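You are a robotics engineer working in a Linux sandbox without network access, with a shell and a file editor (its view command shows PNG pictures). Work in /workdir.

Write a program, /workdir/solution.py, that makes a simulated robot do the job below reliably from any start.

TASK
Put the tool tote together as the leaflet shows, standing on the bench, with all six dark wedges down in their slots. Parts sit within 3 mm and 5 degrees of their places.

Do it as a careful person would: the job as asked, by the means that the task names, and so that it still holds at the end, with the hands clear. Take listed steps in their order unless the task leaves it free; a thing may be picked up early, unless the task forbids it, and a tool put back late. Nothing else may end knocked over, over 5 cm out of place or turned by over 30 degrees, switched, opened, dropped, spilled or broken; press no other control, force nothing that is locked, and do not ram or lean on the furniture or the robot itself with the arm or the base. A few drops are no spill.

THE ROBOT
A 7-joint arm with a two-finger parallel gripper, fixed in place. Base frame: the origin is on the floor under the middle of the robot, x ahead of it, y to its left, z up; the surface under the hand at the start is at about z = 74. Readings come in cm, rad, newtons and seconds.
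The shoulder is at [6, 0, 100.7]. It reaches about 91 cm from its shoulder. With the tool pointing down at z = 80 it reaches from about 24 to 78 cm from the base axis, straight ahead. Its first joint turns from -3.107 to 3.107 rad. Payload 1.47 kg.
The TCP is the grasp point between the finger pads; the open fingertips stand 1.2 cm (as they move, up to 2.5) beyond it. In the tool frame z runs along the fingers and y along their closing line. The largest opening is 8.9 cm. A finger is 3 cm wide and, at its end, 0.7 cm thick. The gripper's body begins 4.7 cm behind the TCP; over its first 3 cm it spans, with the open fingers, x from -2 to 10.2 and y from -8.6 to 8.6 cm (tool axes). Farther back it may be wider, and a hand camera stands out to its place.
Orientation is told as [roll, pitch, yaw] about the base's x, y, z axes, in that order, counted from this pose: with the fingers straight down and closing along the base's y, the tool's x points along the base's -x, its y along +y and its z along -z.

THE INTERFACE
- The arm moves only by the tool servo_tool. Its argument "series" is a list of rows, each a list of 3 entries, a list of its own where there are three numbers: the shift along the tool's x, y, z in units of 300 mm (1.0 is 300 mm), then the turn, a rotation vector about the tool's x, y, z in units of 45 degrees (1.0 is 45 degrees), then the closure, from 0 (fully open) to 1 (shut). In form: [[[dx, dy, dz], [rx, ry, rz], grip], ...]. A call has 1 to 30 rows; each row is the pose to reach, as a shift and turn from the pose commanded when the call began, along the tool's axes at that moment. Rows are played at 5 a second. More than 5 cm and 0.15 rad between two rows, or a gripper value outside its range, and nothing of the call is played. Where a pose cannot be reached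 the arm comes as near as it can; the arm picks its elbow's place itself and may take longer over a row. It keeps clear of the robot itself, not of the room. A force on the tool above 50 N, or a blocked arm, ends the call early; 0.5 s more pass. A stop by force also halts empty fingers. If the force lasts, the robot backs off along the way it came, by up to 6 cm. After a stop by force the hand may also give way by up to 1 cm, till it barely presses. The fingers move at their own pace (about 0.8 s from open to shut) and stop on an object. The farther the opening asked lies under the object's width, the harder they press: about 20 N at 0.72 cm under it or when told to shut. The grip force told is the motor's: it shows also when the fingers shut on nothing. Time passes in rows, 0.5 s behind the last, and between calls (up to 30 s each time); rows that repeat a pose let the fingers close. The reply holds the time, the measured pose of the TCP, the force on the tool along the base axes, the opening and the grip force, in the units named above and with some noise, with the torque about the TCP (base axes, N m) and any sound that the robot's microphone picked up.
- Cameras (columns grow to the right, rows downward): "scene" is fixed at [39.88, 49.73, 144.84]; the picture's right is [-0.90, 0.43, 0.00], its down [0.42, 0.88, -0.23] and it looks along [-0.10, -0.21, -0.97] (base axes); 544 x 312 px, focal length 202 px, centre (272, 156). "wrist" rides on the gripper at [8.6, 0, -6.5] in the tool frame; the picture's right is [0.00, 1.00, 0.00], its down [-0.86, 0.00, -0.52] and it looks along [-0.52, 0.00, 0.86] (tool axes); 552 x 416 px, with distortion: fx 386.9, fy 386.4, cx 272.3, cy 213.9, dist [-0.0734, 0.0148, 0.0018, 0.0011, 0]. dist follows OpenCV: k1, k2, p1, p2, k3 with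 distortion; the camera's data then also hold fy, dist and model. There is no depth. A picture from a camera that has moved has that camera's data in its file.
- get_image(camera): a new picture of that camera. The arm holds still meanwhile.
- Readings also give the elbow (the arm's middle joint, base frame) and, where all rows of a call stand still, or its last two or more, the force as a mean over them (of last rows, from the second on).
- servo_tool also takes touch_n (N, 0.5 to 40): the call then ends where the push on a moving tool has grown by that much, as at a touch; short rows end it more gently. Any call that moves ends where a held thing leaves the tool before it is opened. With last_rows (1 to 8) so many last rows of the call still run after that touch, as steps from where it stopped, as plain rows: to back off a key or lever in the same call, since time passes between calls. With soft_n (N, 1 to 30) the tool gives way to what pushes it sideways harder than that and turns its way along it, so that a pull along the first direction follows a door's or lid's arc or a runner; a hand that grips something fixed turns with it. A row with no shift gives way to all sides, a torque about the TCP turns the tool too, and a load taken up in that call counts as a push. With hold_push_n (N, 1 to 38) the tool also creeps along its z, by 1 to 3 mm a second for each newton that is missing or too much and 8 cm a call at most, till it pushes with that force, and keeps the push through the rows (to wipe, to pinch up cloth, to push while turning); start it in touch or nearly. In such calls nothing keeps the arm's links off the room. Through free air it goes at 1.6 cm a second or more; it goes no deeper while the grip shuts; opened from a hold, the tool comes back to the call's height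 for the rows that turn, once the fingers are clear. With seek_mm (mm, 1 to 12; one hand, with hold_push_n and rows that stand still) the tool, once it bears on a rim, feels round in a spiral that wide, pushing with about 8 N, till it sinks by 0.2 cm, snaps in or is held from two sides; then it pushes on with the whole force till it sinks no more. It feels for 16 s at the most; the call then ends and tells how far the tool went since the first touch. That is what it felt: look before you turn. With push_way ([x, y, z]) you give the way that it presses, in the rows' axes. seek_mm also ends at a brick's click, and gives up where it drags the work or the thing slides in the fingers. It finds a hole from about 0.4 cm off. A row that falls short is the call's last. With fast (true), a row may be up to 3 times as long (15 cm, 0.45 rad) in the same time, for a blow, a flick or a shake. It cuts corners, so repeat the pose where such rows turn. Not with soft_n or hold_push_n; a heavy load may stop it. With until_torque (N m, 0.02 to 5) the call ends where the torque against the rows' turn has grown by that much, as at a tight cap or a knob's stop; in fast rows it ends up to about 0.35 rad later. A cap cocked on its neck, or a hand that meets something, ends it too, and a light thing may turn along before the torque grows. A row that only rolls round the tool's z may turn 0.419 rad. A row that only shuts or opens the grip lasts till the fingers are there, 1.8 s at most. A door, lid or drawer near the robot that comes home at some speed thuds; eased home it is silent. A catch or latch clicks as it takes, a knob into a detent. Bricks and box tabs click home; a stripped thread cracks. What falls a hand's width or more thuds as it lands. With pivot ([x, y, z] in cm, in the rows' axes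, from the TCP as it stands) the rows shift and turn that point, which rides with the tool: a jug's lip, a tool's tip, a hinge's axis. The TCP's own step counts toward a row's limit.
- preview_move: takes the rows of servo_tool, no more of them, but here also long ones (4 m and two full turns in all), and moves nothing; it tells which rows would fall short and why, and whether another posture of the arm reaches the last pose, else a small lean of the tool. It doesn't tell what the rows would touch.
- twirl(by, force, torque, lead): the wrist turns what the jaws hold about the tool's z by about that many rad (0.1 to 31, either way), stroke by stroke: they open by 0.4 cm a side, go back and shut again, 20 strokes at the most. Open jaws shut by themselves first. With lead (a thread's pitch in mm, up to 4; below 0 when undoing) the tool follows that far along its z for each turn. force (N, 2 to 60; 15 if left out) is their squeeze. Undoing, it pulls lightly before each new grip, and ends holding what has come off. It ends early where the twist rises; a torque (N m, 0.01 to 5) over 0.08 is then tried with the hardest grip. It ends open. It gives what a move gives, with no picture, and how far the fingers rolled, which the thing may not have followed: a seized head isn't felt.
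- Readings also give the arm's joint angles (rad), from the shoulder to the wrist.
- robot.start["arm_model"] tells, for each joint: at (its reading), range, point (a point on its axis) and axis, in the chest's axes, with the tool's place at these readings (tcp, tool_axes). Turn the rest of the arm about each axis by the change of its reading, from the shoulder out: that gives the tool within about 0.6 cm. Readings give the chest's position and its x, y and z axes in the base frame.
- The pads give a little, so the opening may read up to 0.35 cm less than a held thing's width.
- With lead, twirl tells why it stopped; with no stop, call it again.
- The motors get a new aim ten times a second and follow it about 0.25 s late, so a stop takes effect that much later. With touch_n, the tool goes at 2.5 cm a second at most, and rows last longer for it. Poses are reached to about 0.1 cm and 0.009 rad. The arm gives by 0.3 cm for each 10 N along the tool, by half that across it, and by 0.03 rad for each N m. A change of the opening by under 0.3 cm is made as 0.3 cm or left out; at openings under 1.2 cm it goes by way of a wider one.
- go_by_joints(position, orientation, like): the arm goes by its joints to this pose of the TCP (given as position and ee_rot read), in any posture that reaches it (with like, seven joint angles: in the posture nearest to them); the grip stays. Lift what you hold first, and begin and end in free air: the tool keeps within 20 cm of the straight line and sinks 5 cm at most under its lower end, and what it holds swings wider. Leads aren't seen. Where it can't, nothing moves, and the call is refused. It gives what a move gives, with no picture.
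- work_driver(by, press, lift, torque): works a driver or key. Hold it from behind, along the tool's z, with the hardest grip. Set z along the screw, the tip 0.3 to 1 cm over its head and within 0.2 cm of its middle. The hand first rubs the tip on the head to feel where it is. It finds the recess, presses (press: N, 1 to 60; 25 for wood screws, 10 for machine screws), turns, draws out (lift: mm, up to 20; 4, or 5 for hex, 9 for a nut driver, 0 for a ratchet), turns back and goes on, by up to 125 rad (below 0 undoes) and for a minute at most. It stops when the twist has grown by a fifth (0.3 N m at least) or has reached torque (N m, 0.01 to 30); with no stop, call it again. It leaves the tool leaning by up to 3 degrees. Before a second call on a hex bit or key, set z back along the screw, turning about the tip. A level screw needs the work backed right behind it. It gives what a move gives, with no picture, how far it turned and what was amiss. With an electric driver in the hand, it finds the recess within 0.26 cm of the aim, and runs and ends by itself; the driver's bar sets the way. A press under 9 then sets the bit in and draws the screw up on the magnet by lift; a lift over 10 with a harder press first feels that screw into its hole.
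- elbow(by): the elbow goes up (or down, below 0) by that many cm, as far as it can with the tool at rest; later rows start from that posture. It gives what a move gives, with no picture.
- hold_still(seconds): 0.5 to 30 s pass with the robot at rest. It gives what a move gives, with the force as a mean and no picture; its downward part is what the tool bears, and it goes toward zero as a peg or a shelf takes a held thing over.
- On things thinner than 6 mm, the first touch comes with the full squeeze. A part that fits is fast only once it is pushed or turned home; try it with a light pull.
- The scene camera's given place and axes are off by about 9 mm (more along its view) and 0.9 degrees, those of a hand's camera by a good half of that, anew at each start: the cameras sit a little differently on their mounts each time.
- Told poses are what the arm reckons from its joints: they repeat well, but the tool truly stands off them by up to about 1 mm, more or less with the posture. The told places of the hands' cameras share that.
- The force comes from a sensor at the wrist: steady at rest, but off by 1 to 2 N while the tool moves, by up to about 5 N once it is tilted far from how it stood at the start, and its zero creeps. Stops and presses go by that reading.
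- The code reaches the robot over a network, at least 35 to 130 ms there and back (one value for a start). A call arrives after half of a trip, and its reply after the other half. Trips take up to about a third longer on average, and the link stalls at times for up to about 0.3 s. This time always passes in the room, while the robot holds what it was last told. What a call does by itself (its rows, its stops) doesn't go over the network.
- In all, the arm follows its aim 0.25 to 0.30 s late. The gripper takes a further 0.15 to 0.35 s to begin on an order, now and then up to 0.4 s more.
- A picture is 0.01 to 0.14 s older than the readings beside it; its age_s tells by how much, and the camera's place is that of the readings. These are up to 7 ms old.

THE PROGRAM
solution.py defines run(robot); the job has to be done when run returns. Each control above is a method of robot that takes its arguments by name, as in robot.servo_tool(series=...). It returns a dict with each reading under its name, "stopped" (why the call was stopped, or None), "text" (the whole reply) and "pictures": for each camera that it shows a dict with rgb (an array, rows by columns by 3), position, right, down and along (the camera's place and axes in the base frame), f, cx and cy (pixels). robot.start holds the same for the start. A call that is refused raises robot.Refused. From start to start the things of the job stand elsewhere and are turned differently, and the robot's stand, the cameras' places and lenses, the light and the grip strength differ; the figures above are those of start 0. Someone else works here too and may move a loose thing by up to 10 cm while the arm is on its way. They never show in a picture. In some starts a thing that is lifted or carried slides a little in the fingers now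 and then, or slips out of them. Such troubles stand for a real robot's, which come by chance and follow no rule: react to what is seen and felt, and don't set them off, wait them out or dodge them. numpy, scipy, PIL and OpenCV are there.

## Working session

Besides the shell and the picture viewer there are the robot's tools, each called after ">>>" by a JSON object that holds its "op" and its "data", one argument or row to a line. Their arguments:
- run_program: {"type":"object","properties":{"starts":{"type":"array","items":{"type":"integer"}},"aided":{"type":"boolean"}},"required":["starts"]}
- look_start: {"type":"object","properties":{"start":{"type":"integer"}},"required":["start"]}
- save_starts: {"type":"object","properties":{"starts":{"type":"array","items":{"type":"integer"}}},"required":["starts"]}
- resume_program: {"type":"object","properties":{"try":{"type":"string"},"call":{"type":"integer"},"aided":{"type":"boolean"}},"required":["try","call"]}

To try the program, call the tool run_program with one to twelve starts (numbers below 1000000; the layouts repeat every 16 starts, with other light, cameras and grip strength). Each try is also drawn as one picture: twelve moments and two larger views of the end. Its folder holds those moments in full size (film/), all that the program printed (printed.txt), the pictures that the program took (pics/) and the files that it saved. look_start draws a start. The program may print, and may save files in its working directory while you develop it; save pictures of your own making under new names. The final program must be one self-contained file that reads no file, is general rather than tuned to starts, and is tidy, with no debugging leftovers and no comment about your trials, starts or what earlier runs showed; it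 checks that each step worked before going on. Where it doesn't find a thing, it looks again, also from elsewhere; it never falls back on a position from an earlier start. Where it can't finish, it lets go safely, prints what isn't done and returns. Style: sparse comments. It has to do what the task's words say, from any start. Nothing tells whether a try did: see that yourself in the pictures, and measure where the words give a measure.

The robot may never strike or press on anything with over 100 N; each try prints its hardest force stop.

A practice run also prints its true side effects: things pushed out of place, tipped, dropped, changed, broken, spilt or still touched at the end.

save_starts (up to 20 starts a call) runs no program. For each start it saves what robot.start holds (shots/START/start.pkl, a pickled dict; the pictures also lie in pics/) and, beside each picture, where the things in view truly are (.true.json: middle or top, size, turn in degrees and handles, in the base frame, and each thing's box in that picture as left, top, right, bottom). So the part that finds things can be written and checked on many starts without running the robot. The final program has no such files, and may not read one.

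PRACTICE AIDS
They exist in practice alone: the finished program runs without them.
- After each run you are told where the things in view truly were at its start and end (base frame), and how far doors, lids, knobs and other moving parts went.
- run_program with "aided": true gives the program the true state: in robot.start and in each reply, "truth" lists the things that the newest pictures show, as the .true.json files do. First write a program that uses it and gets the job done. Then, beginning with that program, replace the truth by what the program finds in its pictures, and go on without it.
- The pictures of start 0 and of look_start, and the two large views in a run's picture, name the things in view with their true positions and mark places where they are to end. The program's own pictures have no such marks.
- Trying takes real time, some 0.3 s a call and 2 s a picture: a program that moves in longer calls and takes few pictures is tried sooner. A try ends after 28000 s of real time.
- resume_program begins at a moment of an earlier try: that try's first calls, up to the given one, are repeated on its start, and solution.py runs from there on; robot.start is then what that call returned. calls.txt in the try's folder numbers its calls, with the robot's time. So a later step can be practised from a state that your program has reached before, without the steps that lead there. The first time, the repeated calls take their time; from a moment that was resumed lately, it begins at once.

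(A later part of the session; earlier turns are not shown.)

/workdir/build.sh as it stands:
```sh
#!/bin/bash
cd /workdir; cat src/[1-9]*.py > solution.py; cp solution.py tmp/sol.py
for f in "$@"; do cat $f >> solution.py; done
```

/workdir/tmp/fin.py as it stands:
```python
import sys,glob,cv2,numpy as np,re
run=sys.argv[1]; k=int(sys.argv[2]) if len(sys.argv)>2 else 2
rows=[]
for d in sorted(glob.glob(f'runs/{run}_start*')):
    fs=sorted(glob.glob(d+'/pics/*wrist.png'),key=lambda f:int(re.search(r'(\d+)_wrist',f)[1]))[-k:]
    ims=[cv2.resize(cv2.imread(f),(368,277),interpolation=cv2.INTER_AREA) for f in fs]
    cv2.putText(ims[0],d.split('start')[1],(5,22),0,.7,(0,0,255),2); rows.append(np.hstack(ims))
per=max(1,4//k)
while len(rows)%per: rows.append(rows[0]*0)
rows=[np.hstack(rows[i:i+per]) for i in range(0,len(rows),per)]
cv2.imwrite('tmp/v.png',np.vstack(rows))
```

```bash
cd /workdir; ./build.sh; awk 'length>120' solution.py | wc -l; wc -l solution.py; grep -n "open(\|pickle\|imwrite\|truth\|/workdir\|np.load\|np.save\|log(" solution.py | head; grep -n "print(" solution.py; python3 -m pyflakes solution.py 2>&1 | head; python3 -c "
import importlib.util,sys
s=importlib.util.spec_from_file_location('s','solution.py');m=importlib.util.module_from_spec(s);s.loader.exec_module(m);print(m.run)"; diff -r src tmp/src_045 && echo same; md5sum solution.py; sed -n 1,30p solution.py; grep -n "#" solution.py | cut -c1-170; df -h /workdir | tail -1
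```

```text
0
2547 solution.py
274:# Mean and spread of log(R/G), log(G/B) and log(G), counted from the bench's colour.
356:        log = np.log(cv2.GaussianBlur(rgb, (0, 0), 1.0) + 4)
1707:        return tilts(poses) + 0.12 * lever - 0.7 * np.log(grasps.area) + hard_to_see + variety
1913:        order = np.argsort(tilts(poses) - 0.7 * np.log(grasps.area) + self.unrest * self.dice.random(len(poses)))
2528:                print(f'Trying again: {trouble}.')
2545:            print(f'Stopped: {trouble}.')
2547:    print('Not in place: ' + ', '.join(missing) if missing else 'The tote is assembled.')
python3.13: No module named pyflakes
<function run at 0x7f797e371580>
same
3e2654975757ed9ecdd7748fca3f447e  solution.py
"""Assembles the tool tote: ends, four wedges, sides, dividers, handle bar, two wedges.

Lengths are in cm and angles in rad. A pose is a 4x4 matrix in the base frame.
"""
import collections
import contextlib
import functools
import itertools

import cv2
import numpy as np
from scipy.sparse import coo_matrix, csgraph
from scipy.spatial import ConvexHull
from scipy.spatial.transform import Rotation
from scipy.special import ndtr

# ---------------------------------------------------------------- geometry

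X, Y, Z = np.eye(3)


def pose(R=np.eye(3), t=(0, 0, 0)):
    T = np.eye(4)
    T[:3, :3], T[:3, 3] = R, t
    return T


def shift(*t):
    return pose(t=t if len(t) == 3 else t[0])

17:# ---------------------------------------------------------------- geometry
202:        self.range = 11 / ((np.arange(len(rows)) * 0.618) % 1 + 0.01)  # from afar fewer points will do
252:    stops = ()  # the spots where it has been set down
270:# ---------------------------------------------------------------- vision
274:# Mean and spread of log(R/G), log(G/B) and log(G), counted from the bench's colour.
288:# How far things may be from where they are thought to be: three shifts and three turns.
371:            self.shares['paper'] = cv2.morphologyEx(  # the drawings on it count as paper
437:        if span > 6:  # from afar only the outline can be told from other edges
449:        shaded = outward[:, 2] < -0.4  # lower edges merge with the shadow
670:    for stand in (other.T[:2] for other in others if other.shape is STAND):  # the bench ends just before it
704:# ---------------------------------------------------------------- arm
851:# For each shape: the axis that the jaws close along, the width there, spots for the pads to cover,
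852:# and whether a corner of the pads may have to do, as on things that lie flat.
893:# ---------------------------------------------------------------- the bench
949:        self.dice, self.unrest = np.random.default_rng(0), 0.0  # unrest grows while things go wrong
1160:# ---------------------------------------------------------------- finding things
1163:# Spots to look at (ahead of the bottom and to its left), with the view's azimuth and slant.
1180:PAD_RADIUS = 2.1  # how far out the pads' friction acts against a turn
1455:        for _ in range(3):  # in the shade colours mislead, so doubtful fits are also sought by their edges alone
1499:# ---------------------------------------------------------------- planning
1656:        good &= self.beyond_fence(poses[:, :3, 3] - 55 * poses[:, :3, 2]) < 4  # the elbow swings the way the hand leans
1706:        variety = self.unrest * self.dice.random(len(poses))  # so that a plan that fails is not made again and again
1737:            costs -= homes[:, :3, 0] @ way  # better with the tote in view
1978:# ---------------------------------------------------------------- handling
1980:# Offsets to try in turn where a part does not enter: the way it can slide in the fingers, and square to that.
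2045:        if thing.shape is SIDE and self.fallen and abs(T[2, 2]) > 0.9:  # which face has the grooves shows best now
2076:            offset -= 0.02 * self.bottom.T[:3, :3] @ seat.aside  # the groove's inner wall guides it, the outer does not
2126:            if seat.shape is END:  # it stands on the bench, whatever height the picture suggests
2282:        if shape is HANDLE:  # in one hole only, it hangs tip down or tail down
2293:        if seat.rise and fit.score > 0.5:  # a board's long edges fit as well a little higher
2309:        if seat.way[2]:  # it cannot sink too far, and the hand tells its height better than a picture
2371:# ---------------------------------------------------------------- the job
/dev/vda        252G   11G   71G  13% /
```

>>> {"op": "run_program", "data": {
  "starts": [315,316,317,318,319,320,321,322,323,324,325,326],
  "aided": false
}}

```text
start 315: the program ran to its end; ended at 2224 s after 1095 calls; force stops 0; side effects: none; picture: runs/046_start315/film.png
truly, at the start (base frame, cm): tote bottom middle [41.5, 33.1, 76.0], turned -48.0 degrees; tote end middle [32.5, 58.5, 82.2], turned -51.0 degrees; tote end middle [58.9, 22.2, 82.2], turned 121.0 degrees; grooved side middle [27.2, 61.8, 76.7], turned 44.0 degrees; grooved side middle [66.1, 15.3, 76.7], turned 56.0 degrees; tote divider middle [16.8, 41.3, 76.0], turned 2.0 degrees; tote divider middle [79.0, 8.4, 76.0], turned 115.0 degrees; handle bar middle [34.3, 24.9, 74.8], turned -43.0 degrees; tusk wedge middle [25.8, 16.3, 76.1], turned 106.0 degrees; tusk wedge middle [45.9, 49.2, 76.1], turned 161.0 degrees; tusk wedge middle [47.8, 12.0, 76.1], turned 39.0 degrees; tusk wedge middle [42.2, 45.1, 76.1], turned -154.0 degrees; tusk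 wedge middle [50.9, 7.7, 76.1], turned -90.0 degrees; tusk wedge middle [21.8, 20.3, 76.1], turned 82.0 degrees; key stand middle [29.1, 19.2, 75.4], turned -45.0 degrees
truly, at the end (base frame, cm): tote bottom middle [39.7, 34.9, 76.0], turned -48.0 degrees; tote end middle [32.5, 42.9, 82.2], turned -48.0 degrees; tote end middle [46.9, 27.0, 82.2], turned 132.0 degrees; grooved side middle [35.6, 31.2, 79.3], turned -48.0 degrees; grooved side middle [43.9, 38.7, 79.3], turned 132.0 degrees; tote divider middle [37.5, 37.5, 80.0], turned 42.0 degrees; tote divider middle [42.0, 32.4, 80.0], turned -138.0 degrees; handle bar middle [39.8, 34.9, 88.2], turned 132.0 degrees; tusk wedge middle [33.6, 45.7, 77.9], turned 132.0 degrees; tusk wedge middle [31.6, 43.9, 88.9], turned -48.0 degrees; tusk wedge middle [29.7, 42.2, 77.9], turned -48.0 degrees; leaflet middle [60.9, 58.4, 87.3], turned -46.0 degrees; key stand middle [29.1, 19.2, 75.4], turned -45.0 degrees
Trying again: the handle bar slipped out.
Trying again: things have moved.
The tote is assembled.

start 316: the program ran to its end; ended at 1398 s after 738 calls; force stops 0; side effects: none; picture: runs/046_start316/film.png
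truly, at the start (base frame, cm): tote bottom middle [44.9, 37.1, 76.0], turned 123.0 degrees; tote end middle [25.6, 51.9, 82.2], turned -51.0 degrees; tote end middle [55.5, 13.3, 82.2], turned 125.0 degrees; grooved side middle [21.8, 54.9, 76.7], turned 45.0 degrees; grooved side middle [64.1, 10.9, 76.7], turned 43.0 degrees; tote divider middle [21.8, 64.0, 76.0], turned -135.0 degrees; tote divider middle [74.2, 2.4, 76.0], turned 180.0 degrees; handle bar middle [34.0, 30.9, 74.8], turned -52.0 degrees; tusk wedge middle [14.3, 38.6, 76.1], turned -133.0 degrees; tusk wedge middle [24.0, 17.5, 76.1], turned 175.0 degrees; tusk wedge middle [44.4, 15.3, 76.1], turned 126.0 degrees; tusk wedge middle [45.0, 1.4, 76.1], turned 143.0 degrees; tusk wedge middle [66.3, 19.5, 76.1], turned -77.0 degrees; tusk wedge middle [51.0, 0.6, 76.1], turned -144.0 degrees; key stand middle [29.1, 19.2, 75.4], turned -45.0 degrees
truly, at the end (base frame, cm): tote bottom middle [44.6, 37.1, 76.0], turned 123.0 degrees; tote end middle [38.8, 46.2, 82.2], turned -57.0 degrees; tote end middle [50.5, 28.0, 82.2], turned 123.0 degrees; grooved side middle [49.3, 40.2, 79.3], turned 123.0 degrees; grooved side middle [40.0, 34.1, 79.3], turned -57.0 degrees; tote divider middle [42.8, 40.0, 80.0], turned -147.0 degrees; tote divider middle [46.5, 34.3, 80.0], turned -147.0 degrees; handle bar middle [44.6, 37.1, 88.2], turned -57.0 degrees; tusk wedge middle [35.8, 45.9, 77.9], turned -57.0 degrees; tusk wedge middle [38.1, 47.3, 88.9], turned 123.0 degrees; tusk wedge middle [51.2, 26.9, 88.9], turned 123.0 degrees; tusk wedge middle [40.2, 48.7, 77.9], turned -57.0 degrees; leaflet middle [55.6, 58.6, 87.3], turned -37.0 degrees; key stand middle [29.1, 19.2, 75.4], turned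 -45.0 degrees
Trying again: things have moved.
The tote is assembled.

start 317: the program ran to its end; ended at 1482 s after 805 calls; force stops 0; side effects: none; picture: runs/046_start317/film.png
truly, at the start (base frame, cm): tote bottom middle [47.1, 32.6, 76.0], turned 134.0 degrees; tote end middle [32.1, 47.3, 82.2], turned -56.0 degrees; tote end middle [62.6, 21.7, 82.2], turned 123.0 degrees; grooved side middle [21.8, 59.8, 76.7], turned 64.0 degrees; grooved side middle [70.0, 18.3, 76.7], turned 42.0 degrees; tote divider middle [15.8, 40.7, 76.0], turned 134.0 degrees; tote divider middle [79.4, 11.5, 76.0], turned -8.0 degrees; handle bar middle [34.1, 24.2, 74.8], turned -45.0 degrees; tusk wedge middle [12.8, 37.0, 76.1], turned 73.0 degrees; tusk wedge middle [47.5, 10.7, 76.1], turned -26.0 degrees; tusk wedge middle [56.4, 11.4, 76.1], turned -75.0 degrees; tusk wedge middle [57.0, 35.0, 76.1], turned -83.0 degrees; tusk wedge middle [41.3, 26.5, 76.1], turned 30.0 degrees; key stand middle [29.1, 19.2, 75.4], turned -45.0 degrees
truly, at the end (base frame, cm): tote bottom middle [46.7, 32.6, 76.0], turned 134.0 degrees; tote end middle [39.2, 40.3, 82.2], turned -45.0 degrees; tote end middle [54.3, 24.8, 82.2], turned 134.0 degrees; grooved side middle [42.7, 28.7, 79.3], turned -46.0 degrees; grooved side middle [50.9, 36.3, 79.3], turned 134.0 degrees; tote divider middle [44.4, 35.0, 80.0], turned -137.0 degrees; tote divider middle [49.2, 30.1, 80.0], turned -137.0 degrees; handle bar middle [46.7, 32.5, 88.2], turned -46.0 degrees; tusk wedge middle [38.3, 41.2, 88.9], turned 134.0 degrees; leaflet middle [57.5, 55.9, 87.3], turned -48.0 degrees; key stand middle [29.1, 19.2, 75.4], turned -45.0 degrees
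The tote is assembled.

start 318: the program ran to its end; ended at 1593 s after 841 calls; force stops 0; side effects: none; picture: runs/046_start318/film.png
truly, at the start (base frame, cm): tote bottom middle [46.8, 26.7, 76.0], turned 136.0 degrees; tote end middle [38.6, 53.4, 82.2], turned -39.0 degrees; tote end middle [61.6, 11.8, 82.2], turned 126.0 degrees; grooved side middle [30.0, 54.0, 76.7], turned 51.0 degrees; grooved side middle [68.1, 7.3, 76.7], turned 30.0 degrees; tote divider middle [14.8, 42.5, 76.0], turned 100.0 degrees; tote divider middle [51.7, 6.8, 76.0], turned 137.0 degrees; handle bar middle [56.3, 34.6, 74.8], turned 133.0 degrees; tusk wedge middle [44.1, 9.3, 76.1], turned 178.0 degrees; tusk wedge middle [29.3, 39.6, 76.1], turned -73.0 degrees; tusk wedge middle [33.6, 25.7, 76.1], turned -41.0 degrees; tusk wedge middle [17.8, 27.2, 76.1], turned -49.0 degrees; tusk wedge middle [36.3, 19.3, 76.1], turned 169.0 degrees; tusk wedge middle [43.8, 16.8, 76.1], turned 41.0 degrees; key stand middle [32.7, 15.7, 75.4], turned -45.0 degrees
truly, at the end (base frame, cm): tote bottom middle [46.7, 26.5, 76.0], turned 137.0 degrees; tote end middle [39.0, 33.9, 82.2], turned -44.0 degrees; tote end middle [54.6, 19.1, 82.2], turned 137.0 degrees; grooved side middle [43.0, 22.3, 79.3], turned -43.0 degrees; grooved side middle [50.7, 30.5, 79.3], turned 137.0 degrees; tote divider middle [44.3, 28.7, 80.0], turned 47.0 degrees; tote divider middle [49.3, 24.1, 80.0], turned -133.0 degrees; handle bar middle [46.9, 26.4, 88.2], turned -43.0 degrees; tusk wedge middle [36.1, 33.0, 77.9], turned -44.0 degrees; tusk wedge middle [39.7, 36.7, 77.9], turned -44.0 degrees; tusk wedge middle [38.1, 34.7, 88.9], turned -44.0 degrees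; leaflet middle [69.9, 41.1, 87.3], turned -46.0 degrees; key stand middle [32.7, 15.7, 75.4], turned -45.0 degrees
Trying again: the side has slid in the fingers.
The tote is assembled.

start 319: the program ran to its end; ended at 1893 s after 939 calls; force stops 0; side effects: none; picture: runs/046_start319/film.png
truly, at the start (base frame, cm): tote bottom middle [46.8, 38.0, 76.0], turned -43.0 degrees; tote end middle [32.9, 63.9, 82.2], turned -41.0 degrees; tote end middle [57.7, 23.8, 82.2], turned 136.0 degrees; grooved side middle [21.6, 59.4, 76.7], turned 46.0 degrees; grooved side middle [56.6, 12.3, 76.7], turned 59.0 degrees; tote divider middle [34.6, 78.3, 76.0], turned 177.0 degrees; tote divider middle [80.2, 24.8, 76.0], turned 65.0 degrees; handle bar middle [33.3, 33.8, 74.8], turned -47.0 degrees; tusk wedge middle [12.5, 36.4, 76.1], turned 162.0 degrees; tusk wedge middle [9.6, 52.5, 76.1], turned 51.0 degrees; tusk wedge middle [24.4, 56.6, 76.1], turned 16.0 degrees; tusk wedge middle [37.8, 54.0, 76.1], turned 4.0 degrees; tusk wedge middle [16.7, 44.3, 76.1], turned -128.0 degrees; tusk wedge middle [69.0, 9.0, 76.1], turned -97.0 degrees; key stand middle [29.1, 26.3, 75.4], turned -45.0 degrees; leaflet middle [65.2, 53.3, 87.3], turned -47.0 degrees
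truly, at the end (base frame, cm): tote bottom middle [46.7, 37.9, 76.0], turned -43.0 degrees; tote end middle [38.8, 45.3, 82.2], turned -44.0 degrees; tote end middle [54.5, 30.5, 82.2], turned 137.0 degrees; grooved side middle [42.7, 33.9, 79.3], turned -43.0 degrees; grooved side middle [50.5, 42.0, 79.3], turned 137.0 degrees; tote divider middle [44.1, 40.3, 80.0], turned -134.0 degrees; tote divider middle [49.1, 35.6, 80.0], turned 46.0 degrees; handle bar middle [46.7, 38.0, 88.2], turned -43.0 degrees; tusk wedge middle [36.1, 44.4, 77.9], turned 136.0 degrees; tusk wedge middle [37.9, 46.3, 88.9], turned 136.0 degrees; tusk wedge middle [39.7, 48.1, 77.9], turned 136.0 degrees; tusk wedge middle [55.4, 29.6, 88.9], turned 137.0 degrees; leaflet middle [65.2, 53.3, 87.3], turned -47.0 degrees; key stand middle [29.1, 26.3, 75.4], turned -45.0 degrees
Trying again: the end slipped out.
Trying again: the wedge slipped out.
Trying again: the wedge slipped out.
Trying again: the wedge slipped out.
The tote is assembled.

start 320: the program ran to its end; ended at 1647 s after 844 calls; force stops 0; side effects: none; picture: runs/046_start320/film.png
truly, at the start (base frame, cm): tote bottom middle [51.6, 35.4, 76.0], turned -54.0 degrees; tote end middle [37.3, 60.6, 82.2], turned -43.0 degrees; tote end middle [72.5, 29.3, 82.2], turned 135.0 degrees; grooved side middle [30.4, 65.2, 76.7], turned 42.0 degrees; grooved side middle [68.6, 17.5, 76.7], turned 48.0 degrees; tote divider middle [53.5, 48.0, 76.0], turned 138.0 degrees; tote divider middle [74.7, 8.4, 76.0], turned -147.0 degrees; handle bar middle [42.4, 28.4, 74.8], turned -50.0 degrees; tusk wedge middle [40.2, 53.1, 76.1], turned -76.0 degrees; tusk wedge middle [23.3, 46.3,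 76.1], turned 10.0 degrees; tusk wedge middle [25.9, 43.2, 76.1], turned -35.0 degrees; tusk wedge middle [54.0, 15.2, 76.1], turned 167.0 degrees; tusk wedge middle [30.5, 46.4, 76.1], turned -154.0 degrees; tusk wedge middle [57.3, 9.5, 76.1], turned 5.0 degrees; key stand middle [36.2, 26.3, 75.4], turned -45.0 degrees
truly, at the end (base frame, cm): tote bottom middle [51.7, 35.3, 76.0], turned -54.0 degrees; tote end middle [45.3, 44.0, 82.2], turned -54.0 degrees; tote end middle [58.1, 26.7, 82.2], turned 126.0 degrees; grooved side middle [47.2, 32.0, 79.3], turned -53.0 degrees; grooved side middle [56.3, 38.7, 79.3], turned 127.0 degrees; tote divider middle [49.7, 38.0, 80.0], turned 36.0 degrees; tote divider middle [53.7, 32.5, 80.0], turned -144.0 degrees; handle bar middle [51.7, 35.4, 88.2], turned -53.0 degrees; tusk wedge middle [44.4, 45.1, 88.9], turned -53.0 degrees; tusk wedge middle [42.4, 43.6, 77.9], turned 126.0 degrees; leaflet middle [64.6, 62.5, 87.3], turned -51.0 degrees; key stand middle [36.2, 26.3, 75.4], turned -45.0 degrees
Trying again: the divider slipped out.
Trying again: the side slipped out.
The tote is assembled.

start 321: the program ran to its end; ended at 1573 s after 836 calls; force stops 0; side effects: none; picture: runs/046_start321/film.png
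truly, at the start (base frame, cm): tote bottom middle [55.5, 32.8, 76.0], turned -56.0 degrees; tote end middle [44.4, 55.4, 82.2], turned -46.0 degrees; tote end middle [78.9, 22.1, 82.2], turned 137.0 degrees; grooved side middle [38.9, 56.9, 76.7], turned 41.0 degrees; grooved side middle [76.1, 8.9, 76.7], turned 42.0 degrees; tote divider middle [32.5, 57.8, 76.0], turned 39.0 degrees; tote divider middle [85.7, 5.3, 76.0], turned 48.0 degrees; handle bar middle [72.9, 23.8, 74.8], turned -136.0 degrees; tusk wedge middle [66.1, 46.4, 76.1], turned 43.0 degrees; tusk wedge middle [33.5, 42.6, 76.1], turned -71.0 degrees; tusk wedge middle [53.1, 50.2, 76.1], turned 44.0 degrees; tusk wedge middle [29.6, 33.5, 76.1], turned -119.0 degrees; tusk wedge middle [67.6, 12.7, 76.1], turned 130.0 degrees; tusk wedge middle [65.6, 38.5, 76.1], turned -12.0 degrees; key stand middle [46.8, 22.8, 75.4], turned -45.0 degrees
truly, at the end (base frame, cm): tote bottom middle [55.5, 32.4, 76.0], turned -55.0 degrees; tote end middle [49.3, 41.3, 82.2], turned -55.0 degrees; grooved side middle [60.0, 35.7, 79.3], turned 125.0 degrees; grooved side middle [50.8, 29.2, 79.3], turned -55.0 degrees; tote divider middle [53.5, 35.3, 80.0], turned 35.0 degrees; tote divider middle [57.4, 29.7, 80.0], turned 35.0 degrees; handle bar middle [55.5, 32.4, 88.2], turned 125.0 degrees; tusk wedge middle [50.7, 43.9, 77.9], turned 125.0 degrees; tusk wedge middle [46.4, 40.9, 77.9], turned -55.0 degrees; tusk wedge middle [48.6, 42.4, 88.9], turned 125.0 degrees; key stand middle [46.8, 22.8, 75.4], turned -45.0 degrees; leaflet middle [76.5, 57.7, 87.3], turned -48.0 degrees
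The tote is assembled.

start 322: the program ran to its end; ended at 1704 s after 862 calls; force stops 0; side effects: none; picture: runs/046_start322/film.png
truly, at the start (base frame, cm): tote bottom middle [45.6, 49.3, 76.0], turned 129.0 degrees; tote end middle [31.6, 62.6, 82.2], turned -58.0 degrees; tote end middle [65.7, 28.5, 82.2], turned 149.0 degrees; grooved side middle [24.5, 71.0, 76.7], turned 46.0 degrees; grooved side middle [72.3, 22.2, 76.7], turned 60.0 degrees; tote divider middle [17.0, 49.8, 76.0], turned 161.0 degrees; tote divider middle [78.3, 4.9, 76.0], turned -125.0 degrees; handle bar middle [41.5, 34.1, 74.8], turned -31.0 degrees; tusk wedge middle [25.3, 64.6, 76.1], turned 127.0 degrees; tusk wedge middle [29.2, 47.3, 76.1], turned -89.0 degrees; tusk wedge middle [57.5, 33.2, 76.1], turned -151.0 degrees; tusk wedge middle [25.0, 54.5, 76.1], turned 25.0 degrees; tusk wedge middle [64.2, 39.0, 76.1], turned -61.0 degrees; tusk wedge middle [54.6, 16.5, 76.1], turned -71.0 degrees; key stand middle [32.7, 29.9, 75.4], turned -45.0 degrees
truly, at the end (base frame, cm): tote bottom middle [46.5, 47.0, 76.0], turned 140.0 degrees; tote end middle [38.3, 54.1, 82.2], turned -40.0 degrees; grooved side middle [42.9, 42.7, 79.3], turned -41.0 degrees; grooved side middle [50.2, 51.3, 79.3], turned 139.0 degrees; tote divider middle [43.9, 49.2, 80.0], turned -130.0 degrees; tote divider middle [49.1, 44.8, 80.0], turned 50.0 degrees; handle bar middle [46.5, 47.0, 88.2], turned -41.0 degrees; tusk wedge middle [37.3, 54.9, 88.9], turned 140.0 degrees; tusk wedge middle [38.9, 56.9, 77.9], turned -40.0 degrees; leaflet middle [70.5, 60.1, 87.3], turned -51.0 degrees; key stand middle [32.7, 29.9, 75.4], turned -45.0 degrees
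Trying again: things have moved.
The tote is assembled.

start 323: the program ran to its end; ended at 2122 s after 1105 calls; force stops 0; side effects: none; picture: runs/046_start323/film.png
truly, at the start (base frame, cm): tote bottom middle [51.1, 37.4, 76.0], turned 141.0 degrees; tote end middle [33.2, 58.0, 82.2], turned -35.0 degrees; tote end middle [67.0, 22.6, 82.2], turned 121.0 degrees; grooved side middle [24.3, 63.6, 76.7], turned 40.0 degrees; grooved side middle [75.0, 18.4, 76.7], turned 62.0 degrees; tote divider middle [9.9, 45.3, 76.0], turned 137.0 degrees; tote divider middle [47.0, 27.2, 76.0], turned -42.0 degrees; handle bar middle [37.8, 25.2, 74.8], turned -46.0 degrees; tusk wedge middle [39.4, 51.6, 76.1], turned 106.0 degrees; tusk wedge middle [54.1, 12.5, 76.1], turned -50.0 degrees; tusk wedge middle [29.7, 40.3, 76.1], turned -92.0 degrees; tusk wedge middle [36.4, 48.2, 76.1], turned 16.0 degrees; tusk wedge middle [31.0, 45.6, 76.1], turned 69.0 degrees; tusk wedge middle [47.2, 8.8, 76.1], turned -70.0 degrees; key stand middle [32.7, 22.8, 75.4], turned -45.0 degrees
truly, at the end (base frame, cm): tote bottom middle [50.3, 37.3, 76.0], turned 143.0 degrees; tote end middle [41.7, 43.9, 82.2], turned -38.0 degrees; tote end middle [58.9, 30.8, 82.2], turned 143.0 degrees; grooved side middle [46.8, 33.0, 79.2], turned -37.0 degrees; grooved side middle [53.7, 41.8, 79.3], turned 143.0 degrees; tote divider middle [53.0, 35.4, 80.0], turned 52.0 degrees; tote divider middle [47.5, 39.5, 80.0], turned -128.0 degrees; handle bar middle [50.3, 37.4, 88.2], turned -37.0 degrees; tusk wedge middle [39.1, 42.6, 77.9], turned -38.0 degrees; tusk wedge middle [42.3, 46.8, 77.9], turned 142.0 degrees; tusk wedge middle [40.7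, 44.7, 88.9], turned 143.0 degrees; leaflet middle [62.9, 55.1, 87.3], turned -44.0 degrees; key stand middle [32.7, 22.8, 75.4], turned -45.0 degrees
Trying again: the divider slipped out.
Trying again: the wedge slipped out.
Trying again: the side sticks.
Trying again: the divider does not enter.
Trying again: the divider has slid in the fingers.
Trying again: the divider has slid in the fingers.
The tote is assembled.

start 324: the program ran to its end; ended at 1094 s after 542 calls; force stops 0; side effects: none; picture: runs/046_start324/film.png
truly, at the start (base frame, cm): tote bottom middle [43.8, 39.4, 76.0], turned -65.0 degrees; tote end middle [30.3, 53.0, 82.2], turned -47.0 degrees; tote end middle [67.0, 20.7, 82.2], turned 131.0 degrees; grooved side middle [25.3, 57.3, 76.7], turned 58.0 degrees; grooved side middle [74.0, 17.6, 76.7], turned 43.0 degrees; tote divider middle [9.0, 47.8, 76.0], turned 63.0 degrees; tote divider middle [55.0, 10.8, 76.0], turned -137.0 degrees; handle bar middle [28.1, 29.2, 74.8], turned 141.0 degrees; tusk wedge middle [13.1, 32.5, 76.1], turned 177.0 degrees; tusk wedge middle [17.6, 44.2, 76.1], turned 76.0 degrees; tusk wedge middle [30.7, 34.4, 76.1], turned 61.0 degrees; tusk wedge middle [35.6, 29.7, 76.1], turned 93.0 degrees; tusk wedge middle [45.8, 19.4, 76.1], turned -152.0 degrees; tusk wedge middle [47.8, 0.9, 76.1], turned -156.0 degrees; key stand middle [29.1, 19.2, 75.4], turned -45.0 degrees
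truly, at the end (base frame, cm): tote bottom middle [44.2, 38.3, 76.0], turned -60.0 degrees; tote end middle [38.6, 47.8, 82.2], turned -60.0 degrees; tote end middle [49.6, 29.0, 82.2], turned 120.0 degrees; grooved side middle [25.3, 57.3, 76.7], turned 58.0 degrees; grooved side middle [74.0, 17.6, 76.7], turned 43.0 degrees; tote divider middle [9.0, 47.8, 76.0], turned 63.0 degrees; handle bar middle [29.0, 29.1, 74.8], turned 135.0 degrees; tusk wedge middle [13.1, 32.5, 76.1], turned 177.0 degrees; tusk wedge middle [17.6, 44.2, 76.1], turned 76.0 degrees; tusk wedge middle [35.4, 48.1, 79.5], turned 120.0 degrees; tusk wedge middle [31.8, 34.9, 76.1], turned 15.0 degrees; leaflet middle [61.1, 57.5, 87.3], turned -38.0 degrees; key stand middle [29.1, 19.2, 75.4], turned -45.0 degrees
Trying again: the end slipped out.
Trying again: things have moved.
Trying again: a wedge is out of reach.
Trying again: a wedge is out of reach.
Trying again: a wedge is out of reach.
Trying again: a wedge is out of reach.
Trying again: a wedge is out of reach.
Trying again: a wedge is out of reach.
Trying again: a wedge is out of reach.
Trying again: a wedge is out of reach.
Trying again: a wedge is out of reach.
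Trying again: a wedge is out of reach.
Trying again: a wedge is out of reach.
Trying again: a wedge is out of reach.
Trying again: a wedge is out of reach.
Trying again: a wedge is out of reach.
Trying again: a wedge is out of reach.
Trying again: a wedge is out of reach.
Trying again: a wedge is out of reach.
Trying again: a wedge is out of reach.
Trying again: a wedge is out of reach.
Trying again: a wedge is out of reach.
Trying again: a wedge is out of reach.
Not in place: wedge, wedge, wedge, side, side, divider, divider, handle bar, wedge, wedge

start 325: the program ran to its end; ended at 1551 s after 826 calls; force stops 0; side effects: none; picture: runs/046_start325/film.png
truly, at the start (base frame, cm): tote bottom middle [46.0, 29.0, 76.0], turned -45.0 degrees; tote end middle [31.3, 47.1, 82.2], turned -57.0 degrees; tote end middle [62.0, 17.2, 82.2], turned 143.0 degrees; grooved side middle [22.0, 49.2, 76.7], turned 48.0 degrees; grooved side middle [74.8, 16.2, 76.7], turned 44.0 degrees; tote divider middle [17.9, 52.4, 76.0], turned 59.0 degrees; tote divider middle [63.0, -4.2, 76.0], turned 30.0 degrees; handle bar middle [37.3, 18.5, 74.8], turned -47.0 degrees; tusk wedge middle [31.0, 38.0, 76.1], turned 1.0 degrees; tusk wedge middle [45.9, 39.3, 76.1], turned 51.0 degrees; tusk wedge middle [58.4, 34.9, 76.1], turned 145.0 degrees; tusk wedge middle [15.4, 37.5, 76.1], turned 146.0 degrees; tusk wedge middle [45.9, 17.2, 76.1], turned 92.0 degrees; tusk wedge middle [54.2, 1.4, 76.1], turned -127.0 degrees
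truly, at the end (base frame, cm): tote bottom middle [45.6, 28.9, 76.0], turned -46.0 degrees; tote end middle [38.1, 36.6, 82.2], turned -46.0 degrees; tote end middle [53.2, 21.1, 82.2], turned 134.0 degrees; grooved side middle [41.5, 25.1, 79.3], turned -46.0 degrees; grooved side middle [49.5, 32.9, 79.3], turned 134.0 degrees; tote divider middle [43.2, 31.4, 80.0], turned 44.0 degrees; tote divider middle [47.9, 26.5, 80.0], turned 44.0 degrees; handle bar middle [45.6, 28.9, 88.2], turned -46.0 degrees; tusk wedge middle [37.1, 37.5, 88.9], turned -46.0 degrees; leaflet middle [63.3, 54.5, 87.3], turned -44.0 degrees; key stand middle [32.7, 15.7, 75.4], turned -45.0 degrees
The tote is assembled.

start 326: the program ran to its end; ended at 1856 s after 976 calls; force stops 0; side effects: none; picture: runs/046_start326/film.png
truly, at the start (base frame, cm): tote bottom middle [47.2, 5.7, 76.0], turned -91.0 degrees; tote end middle [55.4, 27.7, 82.2], turned -77.0 degrees; tote end middle [56.8, -15.5, 82.2], turned 96.0 degrees; grooved side middle [49.3, 35.7, 76.7], turned 1.0 degrees; grooved side middle [38.9, -29.5, 76.7], turned -9.0 degrees; tote divider middle [56.3, 3.4, 76.0], turned 82.0 degrees; tote divider middle [71.4, -31.3, 76.0], turned 35.0 degrees; handle bar middle [36.8, -0.7, 74.8], turned -90.0 degrees; tusk wedge middle [31.8, 33.1, 76.1], turned 127.0 degrees; tusk wedge middle [24.6, -2.7, 76.1], turned 43.0 degrees; tusk wedge middle [58.7, 12.5, 76.1], turned -35.0 degrees; tusk wedge middle [39.1, 24.6, 76.1], turned 142.0 degrees; tusk wedge middle [32.4, 27.1, 76.1], turned 64.0 degrees; tusk wedge middle [41.0, -15.1, 76.1], turned 135.0 degrees; key stand middle [29.2, 3.0, 75.4], turned -90.0 degrees; leaflet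 middle [74.4, 13.3, 87.3], turned -91.0 degrees
truly, at the end (base frame, cm): tote bottom middle [47.3, 5.5, 76.0], turned -92.0 degrees; tote end middle [47.7, 16.3, 82.2], turned -91.0 degrees; tote end middle [47.0, -5.2, 82.2], turned 87.0 degrees; grooved side middle [53.0, 5.1, 79.3], turned 88.0 degrees; grooved side middle [41.7, 5.7, 79.3], turned -92.0 degrees; tote divider middle [47.4, 8.8, 80.0], turned -3.0 degrees; tote divider middle [47.2, 2.0, 80.0], turned -3.0 degrees; handle bar middle [47.3, 5.6, 88.2], turned 88.0 degrees; tusk wedge middle [47.7, 17.7, 88.9], turned 89.0 degrees; tusk wedge middle [47.0, -6.5, 88.9], turned 88.0 degrees; tusk wedge middle [45.1, 17.7, 77.9], turned -91.0 degrees; tusk wedge middle [50.3, 17.5, 77.9], turned 89.0 degrees; leaflet middle [74.4, 13.3, 87.3], turned -91.0 degrees; key stand middle [29.2, 3.0, 75.4], turned -90.0 degrees
Trying again: things have moved.
Trying again: the divider has slid in the fingers.
The tote is assembled.
```

```bash
cd /workdir; export OMP_NUM_THREADS=1; cp -r src tmp/src_046; cp solution.py tmp/solution_046.py; python3 tmp/fin.py 046 2; ls runs/046_start324; ls runs/046_start324/pics | tail -30 | tr '\n' ' '; tail -70 runs/046_start324/calls.txt | cut -c1-200
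```

```text
calls.txt
film
film.png
pics
printed.txt
solution.py
535_wrist.json 535_wrist.png 538_wrist.json 538_wrist.png 542_wrist.json 542_wrist.png 545_wrist.json 545_wrist.png 549_wrist.json 549_wrist.png 552_wrist.json 552_wrist.png 556_wrist.json 556_wrist.png 560_wrist.json 560_wrist.png 565_wrist.json 565_wrist.png 568_wrist.json 568_wrist.png 573_wrist.json 573_wrist.png 577_wrist.json 577_wrist.png 581_wrist.json 581_wrist.png 584_wrist.json 584_wrist.png 589_wrist.json 589_wrist.png 473 952.4 s servo_tool
474 952.5 s get_image
475 956.0 s servo_tool
476 956.8 s servo_tool
477 956.9 s get_image
478 962.6 s servo_tool
479 966.0 s servo_tool
480 966.8 s servo_tool
481 966.9 s get_image
482 971.5 s servo_tool
483 972.3 s servo_tool
484 972.4 s get_image
485 973.8 s go_by_joints
486 979.5 s servo_tool
487 982.9 s servo_tool
488 983.7 s servo_tool
489 983.7 s get_image
490 987.2 s servo_tool
491 988.0 s servo_tool
492 988.1 s get_image
493 993.8 s servo_tool
494 997.2 s servo_tool
495 998.0 s servo_tool
496 998.1 s get_image
497 1002.7 s servo_tool
498 1003.5 s servo_tool
499 1003.5 s get_image
500 1009.2 s servo_tool
501 1012.6 s servo_tool
502 1013.5 s servo_tool
503 1013.5 s get_image
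504 1017.2 s servo_tool
505 1018.0 s servo_tool
506 1018.1 s get_image
507 1023.8 s servo_tool
508 1027.2 s servo_tool
509 1028.1 s servo_tool
510 1028.2 s get_image
511 1032.8 s servo_tool
512 1033.7 s servo_tool
513 1033.7 s get_image
514 1035.2 s go_by_joints
515 1040.9 s servo_tool
516 1044.3 s servo_tool
517 1045.1 s servo_tool
518 1045.2 s get_image
519 1048.7 s servo_tool
520 1049.5 s servo_tool
521 1049.5 s get_image
522 1050.9 s go_by_joints
523 1056.5 s servo_tool
524 1060.0 s servo_tool
525 1060.8 s servo_tool
526 1060.8 s get_image
527 1063.3 s go_by_joints
528 1066.8 s servo_tool
529 1067.6 s servo_tool
530 1067.6 s get_image
531 1073.3 s servo_tool
532 1076.7 s servo_tool
533 1077.5 s servo_tool
534 1077.6 s get_image
535 1081.1 s servo_tool
536 1081.9 s servo_tool
537 1082.0 s get_image
538 1087.7 s servo_tool
539 1091.1 s servo_tool
540 1091.9 s servo_tool
541 1092.0 s get_image
542 1093.9 s servo_tool
```

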